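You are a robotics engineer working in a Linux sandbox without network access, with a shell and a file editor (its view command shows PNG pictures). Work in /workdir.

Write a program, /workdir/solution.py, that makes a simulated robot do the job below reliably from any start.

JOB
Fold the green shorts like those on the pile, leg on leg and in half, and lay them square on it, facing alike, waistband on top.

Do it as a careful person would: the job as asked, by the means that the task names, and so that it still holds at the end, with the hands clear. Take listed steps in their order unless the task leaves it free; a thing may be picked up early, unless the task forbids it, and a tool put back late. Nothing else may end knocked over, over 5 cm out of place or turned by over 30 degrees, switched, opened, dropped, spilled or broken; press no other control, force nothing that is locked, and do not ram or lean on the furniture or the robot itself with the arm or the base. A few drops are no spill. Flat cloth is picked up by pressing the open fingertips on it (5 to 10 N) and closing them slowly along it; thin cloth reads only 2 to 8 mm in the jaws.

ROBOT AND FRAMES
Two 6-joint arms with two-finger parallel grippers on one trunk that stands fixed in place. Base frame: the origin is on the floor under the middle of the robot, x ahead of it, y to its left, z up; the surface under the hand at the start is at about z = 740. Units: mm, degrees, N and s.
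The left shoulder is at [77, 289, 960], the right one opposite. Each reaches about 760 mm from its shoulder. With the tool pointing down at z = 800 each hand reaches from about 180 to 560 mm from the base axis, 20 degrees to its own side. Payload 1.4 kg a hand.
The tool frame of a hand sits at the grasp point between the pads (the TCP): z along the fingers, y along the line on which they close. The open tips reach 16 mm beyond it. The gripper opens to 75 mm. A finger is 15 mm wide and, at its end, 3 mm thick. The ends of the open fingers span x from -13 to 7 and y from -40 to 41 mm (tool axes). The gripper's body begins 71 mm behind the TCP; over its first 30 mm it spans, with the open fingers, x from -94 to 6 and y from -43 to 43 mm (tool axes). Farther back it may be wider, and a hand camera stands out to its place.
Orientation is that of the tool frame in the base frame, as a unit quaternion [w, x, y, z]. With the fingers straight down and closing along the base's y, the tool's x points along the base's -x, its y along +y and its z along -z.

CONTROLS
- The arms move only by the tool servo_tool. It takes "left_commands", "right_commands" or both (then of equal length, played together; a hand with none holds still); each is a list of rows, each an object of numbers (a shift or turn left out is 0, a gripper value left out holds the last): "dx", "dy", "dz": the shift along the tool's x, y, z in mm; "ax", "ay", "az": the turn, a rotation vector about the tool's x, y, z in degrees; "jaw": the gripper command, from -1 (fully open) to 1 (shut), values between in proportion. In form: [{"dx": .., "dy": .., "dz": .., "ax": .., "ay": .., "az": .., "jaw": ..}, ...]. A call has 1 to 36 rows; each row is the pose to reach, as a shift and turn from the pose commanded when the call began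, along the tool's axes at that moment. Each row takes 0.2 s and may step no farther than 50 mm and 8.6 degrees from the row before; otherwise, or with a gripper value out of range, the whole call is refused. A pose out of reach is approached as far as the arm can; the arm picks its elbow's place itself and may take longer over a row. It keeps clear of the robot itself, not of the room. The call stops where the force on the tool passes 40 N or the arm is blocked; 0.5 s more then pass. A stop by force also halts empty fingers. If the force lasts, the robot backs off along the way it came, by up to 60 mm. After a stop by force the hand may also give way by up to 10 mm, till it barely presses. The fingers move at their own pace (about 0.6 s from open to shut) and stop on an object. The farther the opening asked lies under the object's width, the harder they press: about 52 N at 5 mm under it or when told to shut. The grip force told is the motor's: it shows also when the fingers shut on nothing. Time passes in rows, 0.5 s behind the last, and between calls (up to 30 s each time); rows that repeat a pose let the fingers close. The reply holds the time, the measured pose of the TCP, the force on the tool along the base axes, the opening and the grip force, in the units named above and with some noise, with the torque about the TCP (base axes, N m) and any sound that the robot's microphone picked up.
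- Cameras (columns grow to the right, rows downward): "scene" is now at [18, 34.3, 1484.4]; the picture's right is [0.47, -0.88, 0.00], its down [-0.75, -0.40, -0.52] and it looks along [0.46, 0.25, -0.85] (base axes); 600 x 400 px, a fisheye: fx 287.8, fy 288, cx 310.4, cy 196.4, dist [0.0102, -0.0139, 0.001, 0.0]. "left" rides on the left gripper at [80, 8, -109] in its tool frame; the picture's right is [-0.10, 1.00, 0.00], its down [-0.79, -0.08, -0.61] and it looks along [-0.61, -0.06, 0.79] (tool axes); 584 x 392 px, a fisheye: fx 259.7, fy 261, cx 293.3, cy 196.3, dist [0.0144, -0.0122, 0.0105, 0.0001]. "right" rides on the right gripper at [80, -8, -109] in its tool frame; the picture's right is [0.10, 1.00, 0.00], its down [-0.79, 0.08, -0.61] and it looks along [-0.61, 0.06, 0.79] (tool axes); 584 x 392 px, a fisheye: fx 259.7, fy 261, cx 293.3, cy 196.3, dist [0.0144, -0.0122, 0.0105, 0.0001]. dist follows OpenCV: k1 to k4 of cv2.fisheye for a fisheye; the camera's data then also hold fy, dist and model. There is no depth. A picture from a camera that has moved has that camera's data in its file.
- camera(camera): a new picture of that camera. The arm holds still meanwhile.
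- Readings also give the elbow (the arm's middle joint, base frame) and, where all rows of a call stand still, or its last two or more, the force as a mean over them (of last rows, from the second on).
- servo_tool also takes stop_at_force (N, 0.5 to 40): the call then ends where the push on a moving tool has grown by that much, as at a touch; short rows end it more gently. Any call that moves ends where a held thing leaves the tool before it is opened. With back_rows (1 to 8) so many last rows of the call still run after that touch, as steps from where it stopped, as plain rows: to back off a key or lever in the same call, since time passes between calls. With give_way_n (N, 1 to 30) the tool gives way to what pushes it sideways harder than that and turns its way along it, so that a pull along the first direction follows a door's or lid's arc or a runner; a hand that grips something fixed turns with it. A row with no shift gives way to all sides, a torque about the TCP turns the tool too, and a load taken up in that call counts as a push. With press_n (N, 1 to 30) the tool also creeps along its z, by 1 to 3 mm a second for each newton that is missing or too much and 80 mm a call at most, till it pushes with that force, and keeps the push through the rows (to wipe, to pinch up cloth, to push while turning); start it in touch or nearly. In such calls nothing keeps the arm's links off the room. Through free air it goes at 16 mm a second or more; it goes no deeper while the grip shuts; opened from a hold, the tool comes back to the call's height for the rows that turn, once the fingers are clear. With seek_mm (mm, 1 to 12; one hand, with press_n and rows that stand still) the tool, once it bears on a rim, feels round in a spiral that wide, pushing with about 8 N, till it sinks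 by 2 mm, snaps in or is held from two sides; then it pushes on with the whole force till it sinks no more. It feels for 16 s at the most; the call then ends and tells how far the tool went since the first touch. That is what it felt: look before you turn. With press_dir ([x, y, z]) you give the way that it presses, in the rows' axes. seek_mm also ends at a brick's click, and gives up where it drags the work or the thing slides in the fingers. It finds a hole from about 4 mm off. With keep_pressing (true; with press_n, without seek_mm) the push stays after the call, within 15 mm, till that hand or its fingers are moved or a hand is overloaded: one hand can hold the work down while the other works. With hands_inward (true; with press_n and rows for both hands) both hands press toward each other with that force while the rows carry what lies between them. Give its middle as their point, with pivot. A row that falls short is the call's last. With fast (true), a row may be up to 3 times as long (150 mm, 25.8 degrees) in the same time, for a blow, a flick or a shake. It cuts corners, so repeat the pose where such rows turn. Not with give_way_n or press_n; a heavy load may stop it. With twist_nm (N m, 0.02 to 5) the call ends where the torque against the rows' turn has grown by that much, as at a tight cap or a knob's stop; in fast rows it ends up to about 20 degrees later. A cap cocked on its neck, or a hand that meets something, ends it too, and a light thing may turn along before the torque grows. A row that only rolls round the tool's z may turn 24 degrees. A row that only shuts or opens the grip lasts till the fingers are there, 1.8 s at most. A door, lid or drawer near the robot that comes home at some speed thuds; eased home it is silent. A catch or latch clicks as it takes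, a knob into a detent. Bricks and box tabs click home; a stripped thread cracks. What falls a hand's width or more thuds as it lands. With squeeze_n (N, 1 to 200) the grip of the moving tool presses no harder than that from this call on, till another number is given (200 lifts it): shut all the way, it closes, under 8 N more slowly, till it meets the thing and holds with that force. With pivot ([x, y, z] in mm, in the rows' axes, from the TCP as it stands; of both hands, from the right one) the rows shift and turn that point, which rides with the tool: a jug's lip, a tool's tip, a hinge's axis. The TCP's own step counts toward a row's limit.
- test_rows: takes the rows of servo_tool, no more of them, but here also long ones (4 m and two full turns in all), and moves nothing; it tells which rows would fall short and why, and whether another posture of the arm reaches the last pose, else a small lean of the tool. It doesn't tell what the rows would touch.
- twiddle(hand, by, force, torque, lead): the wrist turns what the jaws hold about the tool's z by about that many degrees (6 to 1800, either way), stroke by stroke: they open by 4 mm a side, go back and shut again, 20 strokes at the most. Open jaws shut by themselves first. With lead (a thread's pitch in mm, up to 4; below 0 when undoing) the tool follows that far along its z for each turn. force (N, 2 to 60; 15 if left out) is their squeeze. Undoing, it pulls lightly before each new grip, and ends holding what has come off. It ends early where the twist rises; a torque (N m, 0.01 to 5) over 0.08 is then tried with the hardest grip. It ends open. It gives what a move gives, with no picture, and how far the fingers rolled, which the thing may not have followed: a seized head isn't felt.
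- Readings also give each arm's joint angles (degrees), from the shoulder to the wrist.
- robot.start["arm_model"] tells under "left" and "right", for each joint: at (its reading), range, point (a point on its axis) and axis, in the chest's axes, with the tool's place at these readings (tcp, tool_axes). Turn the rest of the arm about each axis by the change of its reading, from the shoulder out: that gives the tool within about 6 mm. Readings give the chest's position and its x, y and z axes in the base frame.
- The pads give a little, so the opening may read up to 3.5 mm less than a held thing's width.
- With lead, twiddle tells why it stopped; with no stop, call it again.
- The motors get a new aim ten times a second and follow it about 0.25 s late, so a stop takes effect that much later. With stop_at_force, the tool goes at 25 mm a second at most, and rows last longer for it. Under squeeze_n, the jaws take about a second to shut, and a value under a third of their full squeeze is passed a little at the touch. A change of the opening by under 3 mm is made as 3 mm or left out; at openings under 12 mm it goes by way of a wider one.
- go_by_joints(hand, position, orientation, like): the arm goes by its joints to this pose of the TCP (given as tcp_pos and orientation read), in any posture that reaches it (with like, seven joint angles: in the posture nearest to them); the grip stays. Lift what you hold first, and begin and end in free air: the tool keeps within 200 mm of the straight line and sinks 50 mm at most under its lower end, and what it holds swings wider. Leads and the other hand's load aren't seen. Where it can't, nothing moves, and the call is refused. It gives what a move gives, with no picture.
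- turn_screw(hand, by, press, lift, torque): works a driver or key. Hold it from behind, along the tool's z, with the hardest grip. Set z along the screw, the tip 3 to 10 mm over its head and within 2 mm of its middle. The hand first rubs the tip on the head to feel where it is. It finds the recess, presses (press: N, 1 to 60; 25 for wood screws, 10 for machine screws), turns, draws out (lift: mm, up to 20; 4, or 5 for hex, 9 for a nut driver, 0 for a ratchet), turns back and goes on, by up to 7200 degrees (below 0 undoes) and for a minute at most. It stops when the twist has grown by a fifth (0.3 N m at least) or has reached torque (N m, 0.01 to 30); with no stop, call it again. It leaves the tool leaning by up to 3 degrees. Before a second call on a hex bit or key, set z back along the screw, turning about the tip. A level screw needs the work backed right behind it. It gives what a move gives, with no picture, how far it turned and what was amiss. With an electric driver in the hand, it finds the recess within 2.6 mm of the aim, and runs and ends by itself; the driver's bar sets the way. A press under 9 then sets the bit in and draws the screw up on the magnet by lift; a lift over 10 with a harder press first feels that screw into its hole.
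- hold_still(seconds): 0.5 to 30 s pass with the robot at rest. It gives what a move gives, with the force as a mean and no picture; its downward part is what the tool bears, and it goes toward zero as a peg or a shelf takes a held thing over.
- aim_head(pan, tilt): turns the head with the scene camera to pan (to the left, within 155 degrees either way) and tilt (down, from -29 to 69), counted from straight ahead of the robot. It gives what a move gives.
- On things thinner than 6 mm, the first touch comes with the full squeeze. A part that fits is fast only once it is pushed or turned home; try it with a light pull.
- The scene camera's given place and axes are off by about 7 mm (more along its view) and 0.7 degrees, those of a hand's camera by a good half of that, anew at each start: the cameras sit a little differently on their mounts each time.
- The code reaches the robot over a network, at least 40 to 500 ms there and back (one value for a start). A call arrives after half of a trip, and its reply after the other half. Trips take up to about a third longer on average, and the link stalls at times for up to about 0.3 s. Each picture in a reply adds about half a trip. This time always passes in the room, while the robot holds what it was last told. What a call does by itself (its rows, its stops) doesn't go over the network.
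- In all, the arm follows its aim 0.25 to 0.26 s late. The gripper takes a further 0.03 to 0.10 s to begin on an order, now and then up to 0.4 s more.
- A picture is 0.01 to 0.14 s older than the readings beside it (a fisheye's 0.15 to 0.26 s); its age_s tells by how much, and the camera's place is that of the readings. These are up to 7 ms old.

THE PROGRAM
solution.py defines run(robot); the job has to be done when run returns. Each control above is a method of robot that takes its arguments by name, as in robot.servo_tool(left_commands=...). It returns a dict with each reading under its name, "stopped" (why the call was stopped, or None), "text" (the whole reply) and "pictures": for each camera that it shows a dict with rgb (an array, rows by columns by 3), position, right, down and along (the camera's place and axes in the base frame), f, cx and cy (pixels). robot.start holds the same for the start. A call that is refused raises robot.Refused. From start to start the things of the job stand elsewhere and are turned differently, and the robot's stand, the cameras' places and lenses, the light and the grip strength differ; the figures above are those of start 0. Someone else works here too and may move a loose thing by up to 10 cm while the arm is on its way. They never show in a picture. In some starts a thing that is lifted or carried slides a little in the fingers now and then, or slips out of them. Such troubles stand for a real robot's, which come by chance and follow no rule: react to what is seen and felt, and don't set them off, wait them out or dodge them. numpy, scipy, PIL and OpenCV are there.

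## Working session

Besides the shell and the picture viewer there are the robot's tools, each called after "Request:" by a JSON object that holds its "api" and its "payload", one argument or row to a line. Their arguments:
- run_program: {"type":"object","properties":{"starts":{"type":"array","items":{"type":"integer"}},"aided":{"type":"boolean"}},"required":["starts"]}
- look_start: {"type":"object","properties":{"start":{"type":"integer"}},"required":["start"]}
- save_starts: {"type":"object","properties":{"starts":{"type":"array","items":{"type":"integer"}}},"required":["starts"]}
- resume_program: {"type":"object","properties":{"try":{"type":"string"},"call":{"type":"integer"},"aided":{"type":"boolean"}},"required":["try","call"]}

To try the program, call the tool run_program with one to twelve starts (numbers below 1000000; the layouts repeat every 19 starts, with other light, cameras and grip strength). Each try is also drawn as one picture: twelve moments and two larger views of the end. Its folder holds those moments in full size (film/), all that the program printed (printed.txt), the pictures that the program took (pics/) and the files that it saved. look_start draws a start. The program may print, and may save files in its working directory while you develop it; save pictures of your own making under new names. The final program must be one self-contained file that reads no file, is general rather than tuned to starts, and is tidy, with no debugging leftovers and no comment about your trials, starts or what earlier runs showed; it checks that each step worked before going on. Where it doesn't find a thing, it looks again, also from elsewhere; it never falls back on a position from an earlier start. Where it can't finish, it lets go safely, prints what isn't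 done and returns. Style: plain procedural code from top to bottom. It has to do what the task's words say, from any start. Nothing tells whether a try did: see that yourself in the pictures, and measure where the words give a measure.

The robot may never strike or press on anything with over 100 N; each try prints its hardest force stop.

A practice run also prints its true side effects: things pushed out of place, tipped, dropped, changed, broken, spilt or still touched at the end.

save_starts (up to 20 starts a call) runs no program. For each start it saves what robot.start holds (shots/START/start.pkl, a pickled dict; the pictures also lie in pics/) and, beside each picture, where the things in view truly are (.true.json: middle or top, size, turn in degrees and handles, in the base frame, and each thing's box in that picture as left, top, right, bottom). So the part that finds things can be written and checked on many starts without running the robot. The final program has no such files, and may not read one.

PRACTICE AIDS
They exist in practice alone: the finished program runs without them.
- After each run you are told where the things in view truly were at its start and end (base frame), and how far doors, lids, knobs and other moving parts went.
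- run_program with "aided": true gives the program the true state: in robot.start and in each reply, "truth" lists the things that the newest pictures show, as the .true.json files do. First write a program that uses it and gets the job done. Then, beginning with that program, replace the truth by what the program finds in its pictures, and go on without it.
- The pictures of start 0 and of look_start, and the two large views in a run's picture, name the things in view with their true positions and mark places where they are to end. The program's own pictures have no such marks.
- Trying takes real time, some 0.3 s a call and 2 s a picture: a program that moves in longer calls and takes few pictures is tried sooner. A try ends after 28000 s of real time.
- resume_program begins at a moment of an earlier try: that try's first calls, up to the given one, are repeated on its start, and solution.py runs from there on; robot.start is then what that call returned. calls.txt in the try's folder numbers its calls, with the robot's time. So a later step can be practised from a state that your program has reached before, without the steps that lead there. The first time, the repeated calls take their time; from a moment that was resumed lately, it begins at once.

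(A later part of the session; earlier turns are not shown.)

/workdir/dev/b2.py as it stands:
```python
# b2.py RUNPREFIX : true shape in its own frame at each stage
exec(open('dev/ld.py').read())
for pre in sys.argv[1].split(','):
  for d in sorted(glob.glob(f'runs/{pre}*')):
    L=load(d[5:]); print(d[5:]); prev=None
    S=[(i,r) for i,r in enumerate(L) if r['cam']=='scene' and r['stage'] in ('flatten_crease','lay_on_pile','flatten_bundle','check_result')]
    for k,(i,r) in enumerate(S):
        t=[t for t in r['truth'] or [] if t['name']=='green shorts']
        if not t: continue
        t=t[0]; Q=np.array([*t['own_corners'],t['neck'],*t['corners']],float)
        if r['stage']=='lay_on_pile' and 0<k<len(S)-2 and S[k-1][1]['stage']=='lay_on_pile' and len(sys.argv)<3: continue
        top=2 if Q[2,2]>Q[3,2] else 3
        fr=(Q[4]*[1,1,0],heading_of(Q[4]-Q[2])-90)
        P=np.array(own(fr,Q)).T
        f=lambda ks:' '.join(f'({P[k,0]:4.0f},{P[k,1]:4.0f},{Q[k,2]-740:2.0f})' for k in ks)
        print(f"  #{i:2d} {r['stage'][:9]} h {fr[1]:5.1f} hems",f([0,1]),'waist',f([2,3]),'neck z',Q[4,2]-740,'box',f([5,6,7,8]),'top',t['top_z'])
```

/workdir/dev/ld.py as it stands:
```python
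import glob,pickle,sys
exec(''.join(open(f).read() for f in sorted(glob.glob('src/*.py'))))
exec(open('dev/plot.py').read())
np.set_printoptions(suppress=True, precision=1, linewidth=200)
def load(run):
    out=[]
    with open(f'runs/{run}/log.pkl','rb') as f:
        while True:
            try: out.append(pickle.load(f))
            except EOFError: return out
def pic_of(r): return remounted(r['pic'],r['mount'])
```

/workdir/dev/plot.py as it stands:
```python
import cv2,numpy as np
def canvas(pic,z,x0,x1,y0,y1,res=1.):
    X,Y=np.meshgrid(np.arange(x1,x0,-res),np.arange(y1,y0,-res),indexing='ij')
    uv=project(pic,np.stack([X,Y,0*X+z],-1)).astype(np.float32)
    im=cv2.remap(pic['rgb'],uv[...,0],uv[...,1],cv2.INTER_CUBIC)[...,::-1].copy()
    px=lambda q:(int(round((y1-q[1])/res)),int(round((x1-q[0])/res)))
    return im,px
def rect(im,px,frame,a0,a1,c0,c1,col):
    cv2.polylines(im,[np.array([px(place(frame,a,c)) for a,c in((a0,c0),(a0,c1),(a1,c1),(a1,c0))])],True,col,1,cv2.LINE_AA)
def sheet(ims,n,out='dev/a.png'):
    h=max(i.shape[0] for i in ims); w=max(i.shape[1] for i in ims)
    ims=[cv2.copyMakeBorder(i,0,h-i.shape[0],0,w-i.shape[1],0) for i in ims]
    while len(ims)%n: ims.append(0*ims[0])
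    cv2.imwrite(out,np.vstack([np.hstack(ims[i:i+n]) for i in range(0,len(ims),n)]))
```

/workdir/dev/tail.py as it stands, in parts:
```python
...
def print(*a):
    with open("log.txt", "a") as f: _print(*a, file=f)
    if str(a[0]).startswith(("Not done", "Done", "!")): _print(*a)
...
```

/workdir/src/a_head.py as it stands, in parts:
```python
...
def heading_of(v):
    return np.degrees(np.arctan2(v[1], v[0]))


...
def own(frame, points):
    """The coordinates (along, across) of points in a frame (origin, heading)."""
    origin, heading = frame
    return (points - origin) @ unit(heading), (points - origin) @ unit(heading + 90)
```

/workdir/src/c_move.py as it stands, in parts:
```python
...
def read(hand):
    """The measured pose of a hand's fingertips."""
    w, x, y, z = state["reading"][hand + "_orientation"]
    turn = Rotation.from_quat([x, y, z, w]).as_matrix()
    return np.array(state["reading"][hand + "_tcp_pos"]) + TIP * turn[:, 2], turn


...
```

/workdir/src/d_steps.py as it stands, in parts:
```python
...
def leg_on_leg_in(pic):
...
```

View /workdir/dev/b.png

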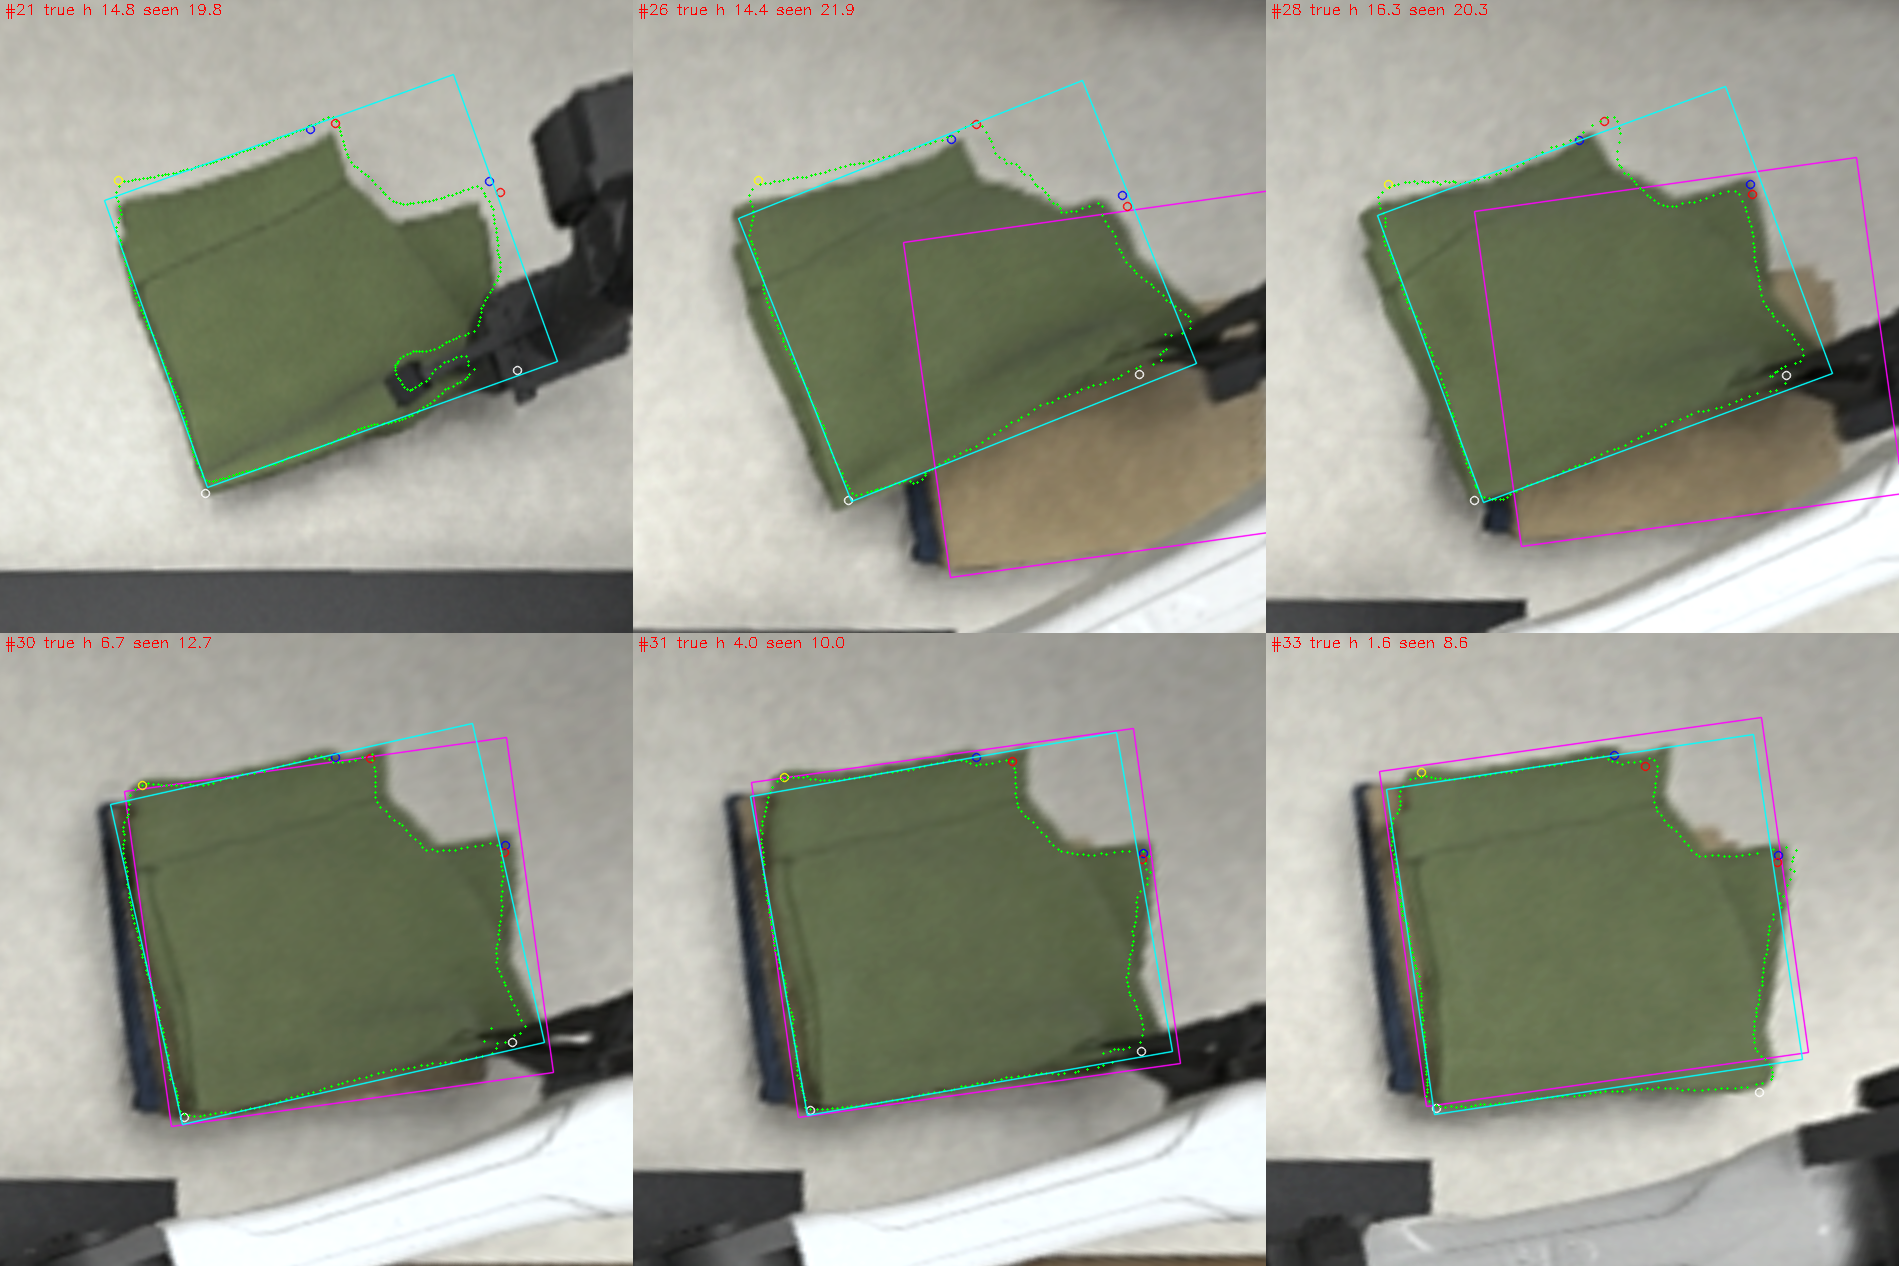

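View /workdir/dev/a.png

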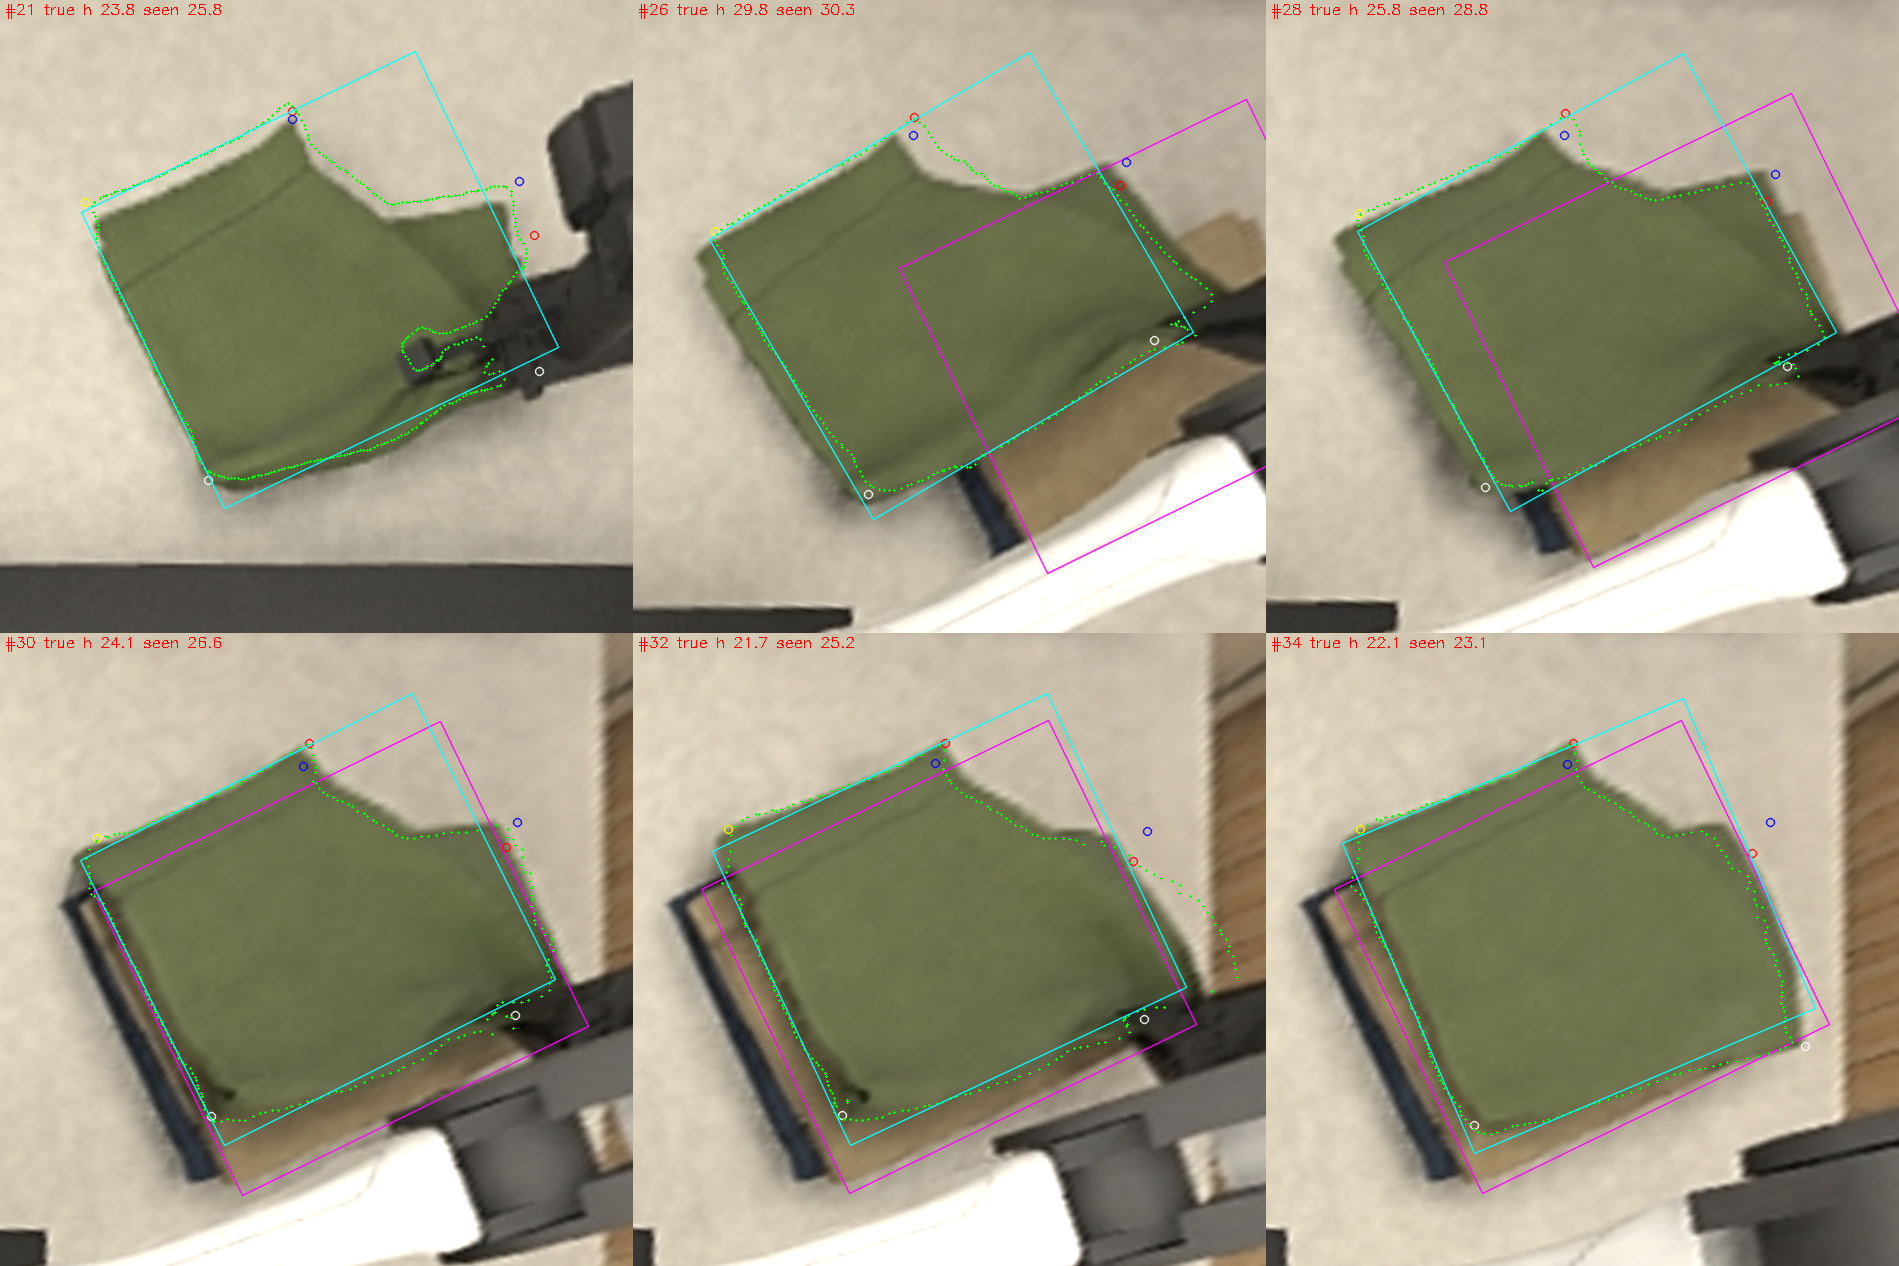

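```bash
cd /workdir && sed -n 154,224p runs/084_start9/log.txt | grep -v TRUTH | grep -v look | cut -c1-150;  sed -n 153,218p runs/084_start1/log.txt | grep -v TRUTH | grep -v look | cut -c1-150
```

```text
===== lay_on_pile after call 108
      bundle_in {'frame': [[470.2, 168.5, 0.0], 26.0], 'length': 269.9}
      plan from [[332.7, -150.9, 0.0], 26.0, [331.0, -848.4, 0.0], 26.5] dist 736 end [[331.2, -848.4, 0.0], 26.6]
 110 servo t=220.0 [26s] R [ 425 -337  830] [-40   0  24] F=[-3  2  0] M=0.02 w=7.7 g=36  
      bundle_in {'frame': [[423.7, 4.4, 0.0], 48.0], 'length': 260.4}
      plan from [[424.5, -336.7, 0.0], 48.0, [341.8, -845.6, 0.0], 26.5] dist 527 end [[341.9, -845.6, 0.0], 26.6]
 112 servo t=222.8 [20s] R [ 446 -485  832] [-44   0  25] F=[-2  4 -1] M=0.04 w=7.7 g=37  
      bundle_in {'frame': [[461.3, -139.2, 0.0], 45.7], 'length': 260.0}
      plan from [[445.6, -485.2, 0.0], 45.7, [337.3, -849.6, 0.0], 26.5] dist 381 end [[337.5, -849.6, 0.0], 26.6]
 114 servo t=225.1 [17s] R [ 412 -573  832] [-55   0  25] F=[-2  3 -1] M=0.02 w=7.7 g=37  
      bundle_in {'frame': [[487.9, -228.5, 0.0], 36.3], 'length': 260.4}
      plan from [[412.1, -572.6, 0.0], 36.3, [332.6, -854.1, 0.0], 26.5] dist 293 end [[332.7, -854.1, 0.0], 26.5]
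 116 servo t=227.5 [22s] R [ 381 -659  834] [-61   2  25] F=[-2  7 -1] M=0.03 w=7.7 g=37  
      bundle_in {'frame': [[487.5, -315.0, 0.0], 31.4], 'length': 261.7}
      plan from [[380.9, -658.8, 0.0], 29.4, [341.9, -865.8, 0.0], 26.5] dist 213 end [[341.9, -865.9, 0.0], 26.9]
 118 servo t=229.3 [19s] R [ 378 -716  831] [-58  13  25] F=[-2  7 -1] M=0.04 w=7.7 g=37  
      bundle_in {'frame': [[485.1, -368.1, 0.0], 30.3], 'length': 267.0}
      plan from [[377.7, -716.0, 0.0], 28.3, [347.7, -872.2, 0.0], 26.5] dist 160 end [[347.5, -872.3, 0.0], 26.9]
 120 servo t=231.1 [16s] R [ 376 -771  815] [-60  24  26] F=[-2  5  0] M=0.01 w=7.7 g=38  
      bundle_in {'frame': [[466.3, -422.9, 0.0], 36.3], 'length': 260.7}
      plan from [[375.8, -770.7, 0.0], 34.3, [328.9, -860.2, 0.0], 26.5] dist 106 end [[330.0, -860.1, 0.0], 26.1]
 122 servo t=232.5 [13s] R [ 353 -791  812] [-63  24  25] F=[0 6 0] M=-0.05 w=7.7 g=38  
      bundle_in {'frame': [[485.3, -452.7, 0.0], 28.9], 'length': 261.5}
      plan from [[352.7, -791.0, 0.0], 26.9, [330.5, -865.2, 0.0], 26.5] dist 79 end [[332.0, -865.0, 0.0], 25.9]
 124 servo t=233.9 [14s] R [ 338 -824  808] [-70  27  27] F=[1 2 1] M=-0.07 w=8.0 g=38  
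      bundle_in {'frame': [[484.2, -488.0, 0.0], 26.2], 'length': 255.5}
      plan from [[337.9, -824.5, 0.0], 26.2, [321.4, -865.2, 0.0], 26.5] dist 42 end [[326.1, -864.6, 0.0], 25.3]
 126 servo t=235.3 [12s] R [ 337 -860  806] [-70  35  25] F=[0 6 5] M=-0.19 w=8.0 g=40  
      bundle_in {'frame': [[485.3, -513.8, 0.0], 26.8], 'length': 262.3}
      plan from [[337.0, -860.3, 0.0], 26.8, [315.7, -873.6, 0.0], 26.5] dist 17 end [[325.9, -872.6, 0.0], 24.4]
 128 servo t=236.8 [14s] R [ 333 -871  805] [-69  38  29] F=[1 4 5] M=-0.14 w=8.4 g=40  
      bundle_in {'frame': [[492.5, -523.1, 0.0], 24.9], 'length': 265.5}
      plan from [[332.6, -870.5, 0.0], 24.9, [315.5, -879.5, 0.0], 26.5] dist 10 end [[327.5, -878.6, 0.0], 24.0]
 130 servo t=238.0 [14s] R [ 331 -880  806] [-70  41  32] F=[0 4 5] M=-0.15 w=8.0 g=40  
      bundle_in {'frame': [[492.5, -533.7, 0.0], 25.0], 'length': 267.2}
      plan from [[331.5, -880.0, 0.0], 25.0, [313.7, -878.1, 0.0], 26.5] dist 3 end [[328.7, -880.8, 0.0], 24.3]
 132 servo t=239.3 [16s] R [ 335 -883  805] [-67  40  20] F=[-1  4  8] M=-0.31 w=8.4 g=41  
 133 servo t=240.3 [13s] R [ 319 -894  795] [-67  40  15] F=[0 3 3] M=-0.09 w=36.8 g=1  
 134 servo t=241.8 [16s] R [ 289 -907  859] [-66  45  13] F=[ 2 -6  0] M=-0.01 w=36.4 g=0  
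 135 servo t=244.4 [4s] R [  92 -596  997] [-74   1   0] F=[ 1 -2  0] M=-0.01 w=74.9 g=0  
      bundle_in {'frame': [[488.9, -534.8, 0.0], 26.0], 'length': 266.9}
===== flatten_bundle after call 136
===== lay_on_pile after call 109
      bundle_in {'frame': [[485.0, 133.7, 0.0], 20.0], 'length': 250.4}
      plan from [[338.8, -161.6, 0.0], 20.0, [291.0, -708.1, 0.0], 8.0] dist 786 end [[291.2, -708.5, 0.0], 8.2]
 111 servo t=218.0 [33s] R [ 527 -268  837] [-20   1  23] F=[-5  1 -1] M=-0.04 w=6.5 g=37  
      bundle_in {'frame': [[397.8, 21.1, 0.0], 69.7], 'length': 255.0}
      plan from [[527.5, -268.5, 0.0], 69.7, [301.8, -701.0, 0.0], 8.0] dist 581 end [[301.9, -701.5, 0.0], 8.2]
 113 servo t=220.8 [26s] R [ 581 -404  838] [-28  11  24] F=[-1  1 -1] M=0.00 w=6.5 g=37  
      bundle_in {'frame': [[507.2, -88.6, 0.0], 58.9], 'length': 260.6}
      plan from [[580.5, -403.9, 0.0], 58.9, [297.1, -705.4, 0.0], 8.0] dist 422 end [[297.3, -705.9, 0.0], 8.2]
 115 servo t=223.8 [26s] R [ 478 -479  825] [-62   0  24] F=[ 3 -2 -2] M=-0.01 w=6.4 g=37  
      bundle_in {'frame': [[571.7, -159.2, 0.0], 29.1], 'length': 255.5}
      plan from [[478.3, -478.6, 0.0], 29.1, [293.5, -714.1, 0.0], 8.0] dist 301 end [[293.7, -714.4, 0.0], 8.2]
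 117 servo t=226.1 [20s] R [ 409 -548  834] [-74   1  24] F=[ 2 -2  0] M=-0.01 w=6.4 g=37  
      bundle_in {'frame': [[560.7, -245.8, 0.0], 20.0], 'length': 255.9}
      plan from [[409.0, -547.7, 0.0], 18.0, [293.7, -720.5, 0.0], 8.0] dist 209 end [[293.7, -720.9, 0.0], 8.5]
 119 servo t=227.9 [20s] R [ 378 -609  844] [-74   2  25] F=[-1  4 -1] M=-0.02 w=6.4 g=37  
      bundle_in {'frame': [[519.4, -306.7, 0.0], 22.1], 'length': 250.8}
      plan from [[377.7, -608.6, 0.0], 20.1, [293.7, -715.2, 0.0], 8.0] dist 139 end [[292.9, -715.6, 0.0], 8.9]
 121 servo t=229.4 [16s] R [ 366 -641  823] [-70   1  25] F=[-2  6 -1] M=-0.02 w=6.4 g=37  
      bundle_in {'frame': [[507.0, -332.2, 0.0], 22.1], 'length': 252.7}
      plan from [[365.8, -641.0, 0.0], 20.1, [292.4, -721.8, 0.0], 8.0] dist 112 end [[291.0, -721.9, 0.0], 8.9]
 123 servo t=230.8 [12s] R [ 349 -672  813] [-71   1  25] F=[-2  7  0] M=-0.02 w=6.5 g=37  
      bundle_in {'frame': [[497.9, -363.9, 0.0], 20.1], 'length': 251.6}
      plan from [[348.9, -672.0, 0.0], 18.1, [294.4, -726.5, 0.0], 8.0] dist 80 end [[291.6, -726.0, 0.0], 9.0]
 125 servo t=232.2 [13s] R [ 329 -702  806] [-74   0  26] F=[-1  8  1] M=-0.02 w=6.5 g=37  
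      bundle_in {'frame': [[502.1, -391.7, 0.0], 16.7], 'length': 265.2}
      plan from [[328.6, -701.8, 0.0], 16.7, [277.2, -729.9, 0.0], 8.0] dist 57 end [[280.5, -731.3, 0.0], 7.6]
 127 servo t=233.7 [13s] R [ 282 -735  805] [-81   1  26] F=[2 1 1] M=-0.06 w=6.5 g=37  
      bundle_in {'frame': [[488.2, -430.5, 0.0], 13.1], 'length': 268.3}
      plan from [[281.5, -734.8, 0.0], 13.1, [262.7, -734.4, 0.0], 8.0] dist 19 end [[262.8, -736.0, 0.0], 8.4]
 129 servo t=234.9 [9s] R [ 268 -736  802] [-81   1  27] F=[2 4 1] M=-0.09 w=6.5 g=38  
      bundle_in {'frame': [[489.0, -442.6, 0.0], 9.9], 'length': 265.8}
      plan from [[268.2, -736.0, 0.0], 9.9, [264.9, -735.4, 0.0], 8.0] dist 5 end [[263.1, -736.2, 0.0], 8.6]
 131 servo t=236.3 [13s] R [ 265 -738  806] [-81   2  15] F=[1 6 0] M=-0.16 w=6.5 g=37  
 132 servo t=237.4 [11s] R [ 258 -743  801] [-81   2  13] F=[1 0 1] M=-0.00 w=36.5 g=0  
 133 servo t=238.9 [17s] R [ 234 -742  877] [-82   6  12] F=[ 2 -6  0] M=-0.03 w=36.5 g=0  
 134 servo t=240.7 [2s] R [  89 -587 1012] [-76   2   0] F=[ 0 -1  1] M=-0.03 w=75.0 g=0  
      bundle_in {'frame': [[486.0, -449.8, 0.0], 8.9], 'length': 266.1}
===== flatten_bundle after call 135
```

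```bash
cd /workdir && python3 dev/b2.py 043,045,048,051,052 | grep -v flatten_c | cut -c1-200; python3 dev/fin.py 043,045,048,051,052 4
```

```text
043_start1
  #14 lay_on_pi h  13.7 hems ( -96,-250,14) (-107,-271, 2) waist (  -0,-190,25) (  -2,-178, 7) neck z 18.0 box (-287,  -3,12) (-250,-280,13) (  -0,-190,25) (   0,   0,18) top 804.0
  #24 lay_on_pi h  -0.9 hems ( -86,-245,43) ( -93,-259,34) waist (   0,-194,50) (   6,-170,38) neck z 52.0 box (-286,  -3,43) (-245,-281,56) (   0,-194,50) (  -1,   4,43) top 832.0
  #25 lay_on_pi h  -1.5 hems ( -87,-246,43) ( -93,-259,34) waist (   0,-194,50) (   6,-171,38) neck z 52.0 box (-285,  -3,43) (-266,-280,31) (   0,-194,50) (  -0,   4,43) top 809.0
043_start13
  #13 lay_on_pi h  13.1 hems ( -93,-248,17) (-115,-284, 2) waist (  -0,-185,13) ( -16,-141, 1) neck z 8.0 box (-289,   1,29) (-255,-278,18) (  -0,-185,13) (   0,   0, 8) top 806.0
  #25 lay_on_pi h -23.8 hems ( -85,-245,52) ( -96,-273,34) waist (  -0,-188,42) (  -6,-136,32) neck z 47.0 box (-249,-280,56) (  -0,-188,42) ( -26,  25,45) (-289,  -1,57) top 829.0
  #26 lay_on_pi h -23.0 hems ( -86,-246,51) ( -98,-274,34) waist (  -0,-189,39) (  -7,-138,32) neck z 47.0 box (-271,-278,38) (  -0,-189,39) (   0,   0,47) (-290,  -1,56) top 812.0
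043_start2
  #13 lay_on_pi h  14.8 hems ( -73,-250,12) (-118,-299, 2) waist (  -0,-184,22) ( -11,-153, 1) neck z 21.0 box (-277,  12,21) (-255,-287,30) (  -0,-184,22) (   1,   2,12) top 804.0
  #23 lay_on_pi h  -6.2 hems ( -65,-246,45) ( -95,-290,32) waist (  -0,-186,45) (  -4,-148,31) neck z 54.0 box (-260,-277,78) ( -95,-290,32) (   2,   4,45) (-278,  12,42) top 829.0
  #24 lay_on_pi h  -6.2 hems ( -66,-246,44) ( -96,-289,30) waist (  -0,-185,42) (  -5,-148,32) neck z 54.0 box (-271,-282,38) ( -96,-289,30) (   2,   4,45) (-277,  14,42) top 803.0
043_start8
  #13 lay_on_pi h  15.6 hems ( -84,-275,14) (-117,-299, 2) waist (  -0,-193,19) ( -15,-180, 2) neck z 9.0 box (-274,   2,24) (-257,-286,14) (  -0,-193,19) (   0,   0, 9) top 800.0
  #24 lay_on_pi h   3.8 hems ( -75,-270,47) (-100,-289,34) waist (  -0,-194,48) (  -3,-171,34) neck z 47.0 box (-274,   1,53) (-251,-287,51) ( -75,-270,47) (   0,   0,47) top 826.0
  #25 lay_on_pi h   3.8 hems ( -75,-271,46) (-100,-290,33) waist (  -0,-194,47) (  -3,-172,34) neck z 47.0 box (-275,   0,51) (-271,-282,39) ( -75,-271,46) (   0,   0,47) top 805.0
045_start1
  # 4 lay_on_pi h  16.7 hems ( -96,-276, 8) (-114,-287, 2) waist (   0,-191,26) (  -7,-182, 6) neck z 15.0 box (-272,   4,29) (-256,-277,12) (   0,-191,26) (   0,   0,15) top 802.0
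  #15 lay_on_pi h   8.0 hems ( -87,-266,44) ( -93,-274,34) waist (  -0,-194,50) (   2,-174,35) neck z 52.0 box (-274,   2,59) (-257,-274,57) (  -0,-194,50) (   0,   0,52) top 819.0
  #16 lay_on_pi h   7.1 hems ( -85,-268,44) ( -91,-274,33) waist (   0,-194,51) (   3,-174,36) neck z 52.0 box (-277,   0,55) (-278,-272,48) (   0,-194,51) (   0,   0,52) top 804.0
048_start1
  # 4 lay_on_pi h  21.4 hems (-117,-306,15) (-131,-314, 2) waist (  -0,-194,24) (   3,-173, 8) neck z 19.0 box (-256,   2,28) (-266,-280,20) (  -0,-194,24) (  -0,   4,10) top 802.0
  #14 lay_on_pi h   8.6 hems (-107,-296,45) (-110,-293,34) waist (  -0,-194,50) (   5,-169,39) neck z 52.0 box (-262,   2,61) (-263,-279,47) (  -0,-194,50) (  -0,   6,44) top 819.0
  #15 lay_on_pi h   7.7 hems (-107,-297,44) (-110,-294,34) waist (  -0,-195,50) (   5,-169,39) neck z 52.0 box (-264,  -1,58) (-280,-277,31) (-107,-297,44) (  -1,   6,43) top 812.0
051_start1
  # 5 lay_on_pi h  17.6 hems ( -98,-283,16) (-112,-300, 3) waist (   0,-192,28) (  -3,-185, 8) neck z 14.0 box (-274,   1,30) (-256,-282, 6) (   0,-192,28) (   0,   0,14) top 797.0
  #16 lay_on_pi h   8.0 hems ( -83,-271,45) ( -91,-282,34) waist (  -0,-193,55) (   4,-177,39) neck z 51.0 box (-280,  -2,51) (-274,-272,45) (  -0,-193,55) (   0,   0,51) top 800.0
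  #17 flatten_b h   8.9 hems ( -82,-274,45) ( -91,-284,34) waist (  -0,-193,60) (   5,-180,40) neck z 43.0 box (-279,  -1,44) (-274,-271,46) (  -0,-193,60) (   0,   0,43) top 800.0
052_start1
  #15 lay_on_pi h  21.1 hems ( -86,-306,14) (-135,-323, 2) waist (  -0,-189,30) (   5,-175, 5) neck z 17.0 box (-248,   0,32) (-258,-291,16) ( -86,-306,14) (   0,   0,17) top 804.0
  #26 lay_on_pi h   5.4 hems ( -79,-295,53) ( -98,-304,31) waist (   0,-193,50) (   7,-168,30) neck z 52.0 box (-254,   1,59) (-283,-271,34) ( -79,-295,53) (  -1,   2,43) top 812.0
  #27 flatten_b h   6.5 hems ( -80,-299,53) ( -99,-308,32) waist (   0,-193,56) (   8,-174,32) neck z 44.0 box (-258,  -2,48) (-283,-271,35) ( -80,-299,53) (   1,  -0,34) top 801.0
052_start13
  #14 lay_on_pi h  21.2 hems (-124,-314,19) (-140,-329, 1) waist (  -0,-188,30) (  -6,-171, 2) neck z 10.0 box (-254,  -8,35) (-261,-284,17) (-128,-320, 7) (   0,   0,10) top 813.0
  #26 lay_on_pi h -24.2 hems ( -99,-307,42) (-109,-307,16) waist (  -0,-193,49) (   0,-169,31) neck z 45.0 box (-279,-275,34) ( -99,-307,42) (   0,   0,45) (-254,  -9,61) top 820.0
  #27 flatten_b h -23.2 hems (-101,-309,43) (-110,-309,17) waist (  -0,-196,52) (   1,-173,32) neck z 44.0 box (-279,-274,31) (-104,-312,30) (   0,   0,44) (-249,  -5,45) top 807.0
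052_start2
  #14 lay_on_pi h  23.4 hems (-127,-319,23) (-153,-339, 1) waist (   0,-176,46) (   0,-168, 2) neck z 10.0 box (-241,   1,33) (-272,-292,18) (-135,-330,17) (   0,   0,10) top 802.0
  #26 lay_on_pi h  -4.0 hems (-121,-310,41) (-135,-305, 5) waist (  -0,-187,59) (   2,-160,33) neck z 44.0 box (-289,-284,32) (-127,-318,31) (   0,   0,44) (-243,   8,63) top 817.0
  #27 flatten_b h  -4.6 hems (-117,-310,47) (-133,-312,10) waist (  -0,-187,61) (   2,-161,33) neck z 42.0 box (-286,-288,31) (-125,-320,38) (   0,   0,42) (-249,   3,54) top 807.0
052_start8
  #14 lay_on_pi h  14.8 hems (  -2,-177, 7) (  -1,-287, 2) waist (   0,-188,25) (  67,-135,10) neck z 29.0 box (-224, -30,21) (-201,-263, 5) (  -1,-287, 2) (   4,  12,17) top 798.0
  #26 lay_on_pi h   7.6 hems (   3,-151,39) (  33,-246,36) waist (  -0,-183,55) (  66,-123,40) neck z 76.0 box (-218, -11,44) (-218,-247,53) (  33,-246,36) (   9,  15,60) top 816.0
  #27 flatten_b h  11.7 hems (  15,-154,40) (  39,-253,36) waist (  -0,-178,58) (  75,-122,41) neck z 78.0 box (-199,   0,30) (-216,-238,43) (  39,-253,36) (  19,  13,54) top 818.0
043_start1 mid (-31,12) hems (26,-125) (17,-137) waist (120,-88) (130,-66) (152,104) fold (-130,147) (-156,-128) L 309 W 284 seen a -160..154 c -123..159 top 809.0
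043_start13 mid (-17,10) hems (56,-120) (44,-147) waist (143,-64) (138,-12) (147,125) fold (-129,-148) (143,-64) L 290 W 277 seen a -145..150 c -148..154 top 812.0
043_start2 mid (-13,16) hems (69,-121) (36,-162) waist (139,-65) (137,-28) (153,119) fold (-138,-142) (36,-162) L 293 W 316 seen a -142..160 c -150..159 top 803.0
043_start8 mid (-30,17) hems (38,-135) (12,-152) waist (120,-66) (120,-43) (138,128) fold (-136,153) (-158,-129) L 296 W 305 seen a -159..140 c -142..158 top 805.0
045_start1 mid (-19,17) hems (52,-130) (46,-136) waist (138,-58) (141,-37) (141,137) fold (-136,141) (-141,-131) L 282 W 277 seen a -141..143 c -128..150 top 804.0
048_start1 mid (-32,23) hems (19,-147) (15,-144) waist (126,-45) (132,-20) (127,150) fold (-137,151) (-155,-126) L 287 W 303 seen a -156..130 c -141..166 top 812.0
051_start1 mid (-26,29) hems (49,-118) (40,-129) waist (130,-36) (135,-23) (127,157) fold (-152,152) (-143,-118) L 287 W 286 seen a -154..135 c -118..171 top 800.0
052_start1 mid (-5,16) hems (60,-153) (41,-161) waist (143,-49) (151,-30) (147,144) fold (-110,149) (-142,-119) L 293 W 310 seen a -140..148 c -156..160 top 801.0
052_start13 mid (-5,4) hems (41,-172) (32,-173) waist (144,-61) (146,-38) (148,134) fold (-136,-134) (38,-175) L 284 W 310 seen a -143..150 c -168..149 top 807.0
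052_start2 mid (-31,9) hems (2,-168) (-14,-169) waist (125,-50) (128,-25) (133,137) fold (-165,-138) (-6,-177) L 299 W 328 seen a -165..136 c -168..165 top 807.0
052_start8 mid (-57,29) hems (50,-7) (78,-104) waist (36,-31) (108,28) (27,147) fold (-172,138) (-177,-102) L 285 W 265 seen a -177..109 c -113..175 top 818.0
```

View /workdir/dev/a.png

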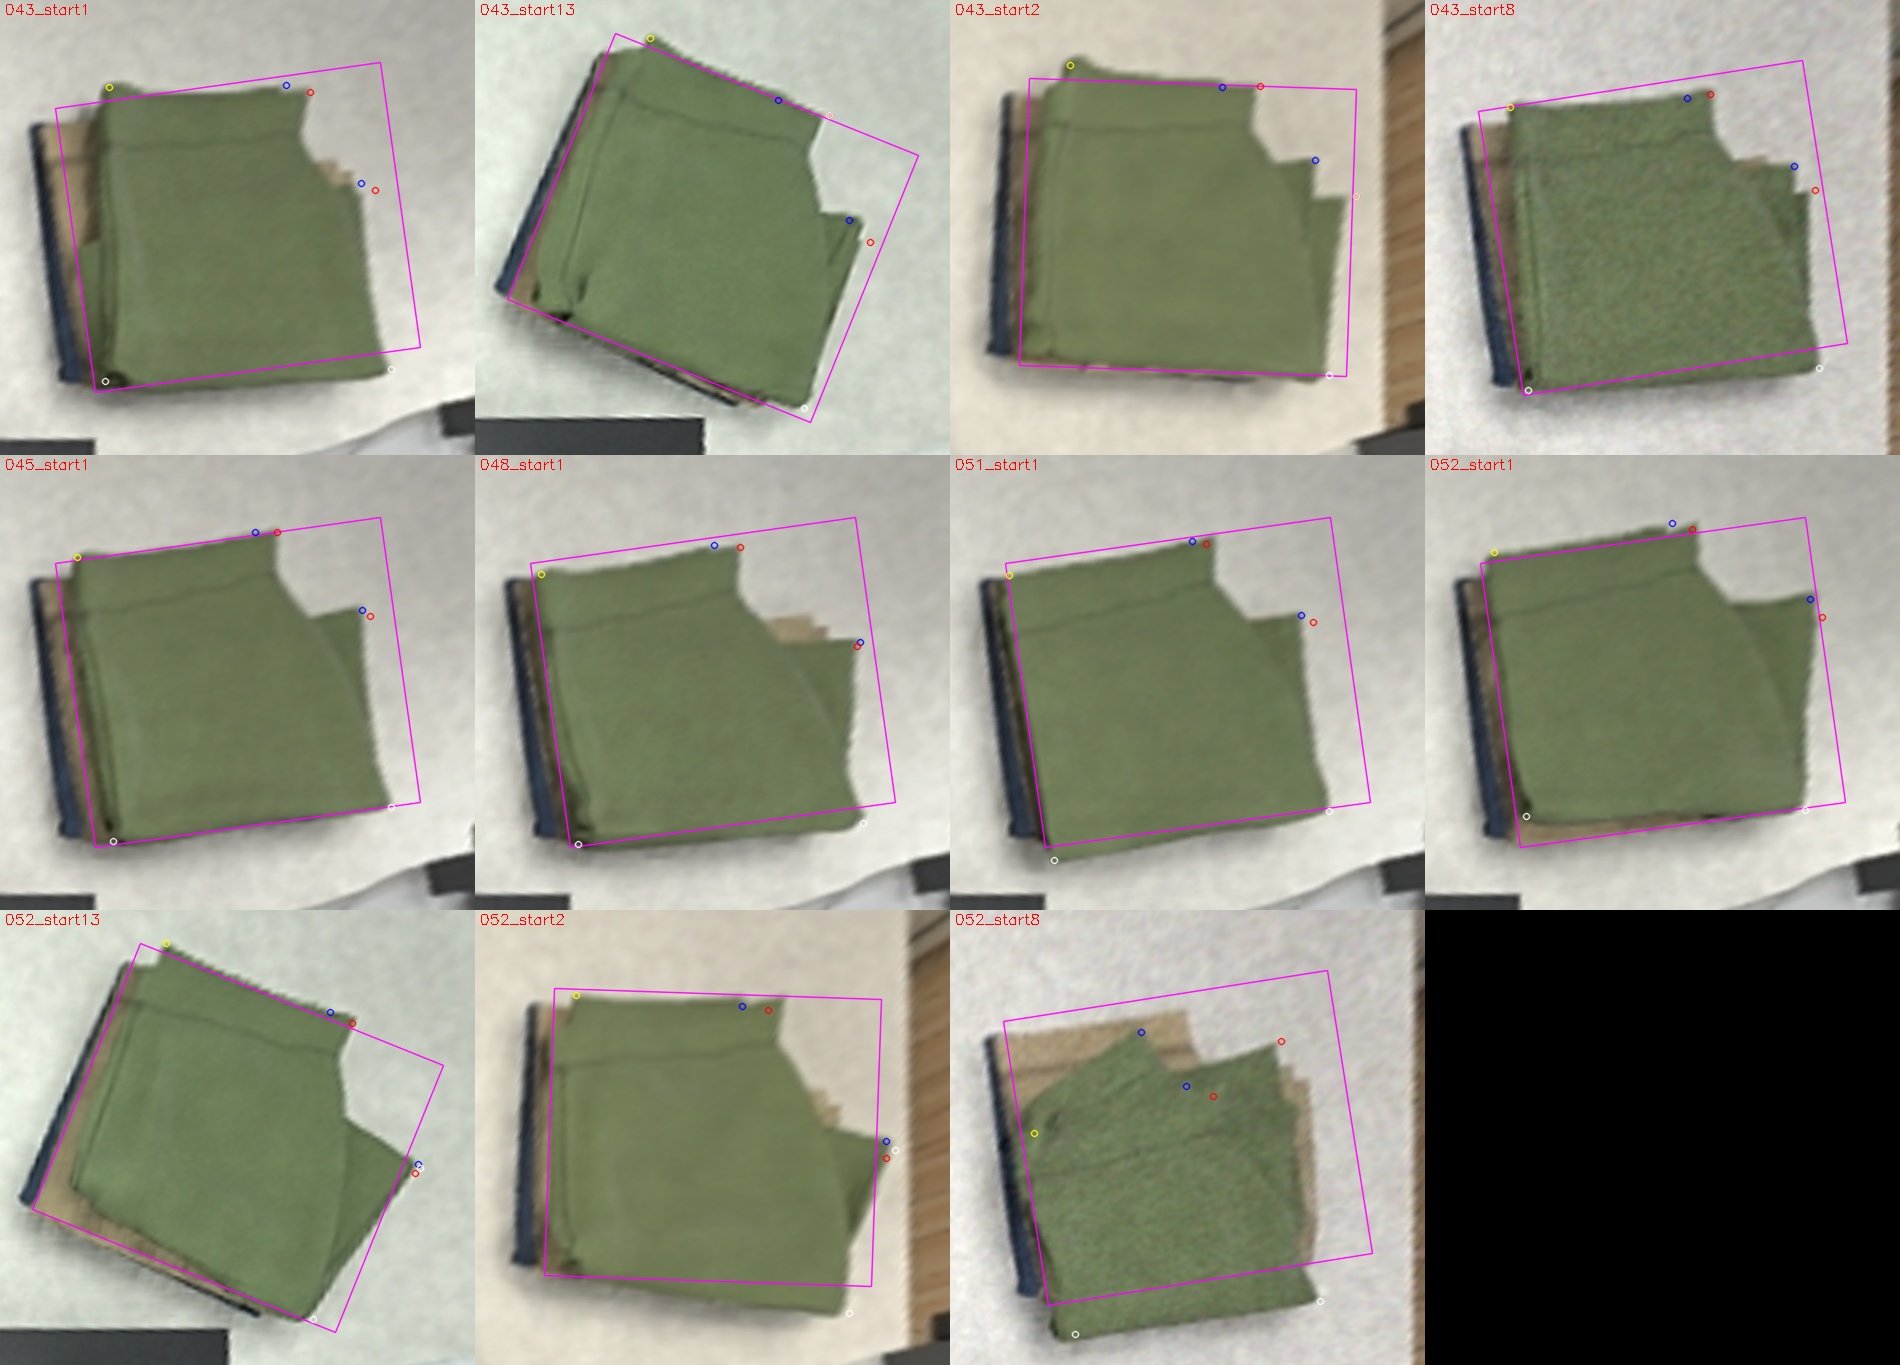

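```bash
cd /workdir && cat > dev/b3.py <<'EOF'
# headings of single edges in the leg-on-leg state against the truth
exec(open('dev/ld.py').read())
def slope(u,v):
    i,j=np.triu_indices(len(u),1); k=abs(u[i]-u[j])>0.3*np.ptp(u)
    return np.degrees(np.arctan(np.median((v[i]-v[j])[k]/(u[i]-u[j])[k])))
R=[]
for d in sorted(glob.glob('runs/08[0-4]*')+glob.glob('runs/079*')):
    L=[r for r in load(d[5:]) if r['cam']=='scene' and r['stage'] not in ('lay_on_pile','flatten_bundle')]
    r=L[-1]; t=[t for t in r['truth'] or [] if t['name']=='green shorts']
    if not t: continue
    t=t[0]; Q=np.array([*t['own_corners'],t['neck'],*t['corners']],float)
    S=leg_on_leg_in(pic_of(r))
    if not S or not 280<S['width']<340: continue
    a,c=own(S['frame'],S['outline']); h=S['frame'][1]
    k=(a<-S['length']+25)&(c<-50)&(c>-265); hem=h-slope(c[k],a[k])
    k=(a>-25)&(c<-25)&(c>-165); wa=h-slope(c[k],a[k])
    tw=heading_of(Q[4]-Q[2])-90
    P=np.array(own((Q[4],tw),Q)).T
    nk=own(S['frame'],Q[4]); wc=own(S['frame'],Q[2])
    R.append([h-tw,hem-tw,wa-tw,nk[0],wc[0]])
    print(d[5:],f'true {tw:5.1f} corner {h-tw:5.1f} hem {hem-tw:5.1f} waist {wa-tw:5.1f} W {S["width"]:.0f} L {S["length"]:.0f}','hems',P[:2].round().tolist(),'z',Q[[4,2],2]-740,'neck,corner along',np.round([nk[0],wc[0]]))
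R=np.array(R); print(R.mean(0),R.std(0))
EOF
python3 dev/b3.py
```

```text
Traceback (most recent call last):
  File "/workdir/dev/b3.py", line 8, in <module>
    L=[r for r in load(d[5:]) if r['cam']=='scene' and r['stage'] not in ('lay_on_pile','flatten_bundle')]
                  ~~~~^^^^^^^
  File "<string>", line 7, in load
FileNotFoundError: [Errno 2] No such file or directory: 'runs/079_start13/log.pkl'
```

```bash
cd /workdir && sed -i "s#for d in sorted(glob.glob('runs/08\[0-4\]\*')+glob.glob('runs/079\*')):#for d in [f[:-8] for f in sorted(glob.glob('runs/08*/log.pkl')+glob.glob('runs/07[5-9]*/log.pkl'))]:#; s#    r=L\[-1\]; t=#    if not L: continue\n    r=L[-1]; t=#" dev/b3.py && python3 dev/b3.py; df -h /workdir | tail -1
```

```text
075_start13 true  13.2 corner   0.3 hem   1.1 waist   0.8 W 290 L 481 hems [[-475.0, -247.0], [-484.0, -273.0]] z [14.  4.] neck,corner along [5. 4.]
077_start2 true   0.9 corner   0.1 hem  -2.7 waist  -0.1 W 287 L 477 hems [[-471.0, -234.0], [-479.0, -281.0]] z [ 9. 26.] neck,corner along [2. 2.]
080_start13 true   4.5 corner  -1.5 hem  -5.6 waist   2.2 W 299 L 477 hems [[-489.0, -235.0], [-480.0, -286.0]] z [6. 5.] neck,corner along [2. 7.]
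080_start51 true   5.3 corner  -1.8 hem  -7.0 waist   0.4 W 297 L 484 hems [[-501.0, -264.0], [-484.0, -286.0]] z [ 9. 24.] neck,corner along [ 4. 10.]
080_start70 true   6.1 corner  -2.1 hem  -5.6 waist  -0.6 W 305 L 482 hems [[-491.0, -256.0], [-483.0, -286.0]] z [10. 12.] neck,corner along [1. 8.]
082_start13 true   7.7 corner  -1.7 hem  -6.2 waist  -1.2 W 297 L 482 hems [[-494.0, -248.0], [-484.0, -280.0]] z [ 9. 14.] neck,corner along [ 5. 10.]
082_start2 true   8.9 corner  -1.4 hem  -5.5 waist  -1.0 W 297 L 481 hems [[-492.0, -258.0], [-482.0, -286.0]] z [ 8. 15.] neck,corner along [5. 9.]
082_start40 true   7.7 corner   0.3 hem  -4.3 waist  -0.1 W 287 L 481 hems [[-481.0, -242.0], [-480.0, -281.0]] z [ 8. 22.] neck,corner along [-0. -1.]
082_start51 true   7.1 corner  -1.6 hem  -7.3 waist   0.7 W 296 L 478 hems [[-493.0, -263.0], [-481.0, -281.0]] z [ 9. 22.] neck,corner along [ 5. 10.]
083_start13 true   7.6 corner  -4.1 hem  -4.7 waist  -2.8 W 317 L 472 hems [[-489.0, -244.0], [-475.0, -275.0]] z [ 3. 13.] neck,corner along [ 3. 16.]
083_start2 true   4.1 corner  -2.6 hem  -2.6 waist  -1.4 W 319 L 472 hems [[-481.0, -268.0], [-472.0, -297.0]] z [ 7. 15.] neck,corner along [ 2. 11.]
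083_start40 true   5.7 corner  -1.7 hem  -2.4 waist  -0.6 W 310 L 475 hems [[-480.0, -279.0], [-471.0, -294.0]] z [ 8. 18.] neck,corner along [-2.  4.]
083_start51 true   0.3 corner  -0.8 hem  -1.5 waist  -0.4 W 316 L 471 hems [[-478.0, -292.0], [-466.0, -308.0]] z [ 7. 24.] neck,corner along [6. 8.]
084_start1 true  -1.5 corner   2.5 hem   1.3 waist   0.8 W 303 L 468 hems [[-455.0, -308.0], [-464.0, -312.0]] z [17. 17.] neck,corner along [10.  1.]
084_start6 true   1.8 corner  -0.8 hem  -0.7 waist   3.1 W 318 L 469 hems [[-472.0, -276.0], [-471.0, -298.0]] z [13. 12.] neck,corner along [3. 6.]
084_start9 true   3.4 corner  -1.9 hem  -2.9 waist  -0.8 W 313 L 475 hems [[-486.0, -281.0], [-470.0, -294.0]] z [ 2. 26.] neck,corner along [1. 7.]
[-1.2 -3.5 -0.1  3.2  7.1] [1.4 2.6 1.4 2.5 4.2]
/dev/vda        252G  3.7G   78G   5% /
```

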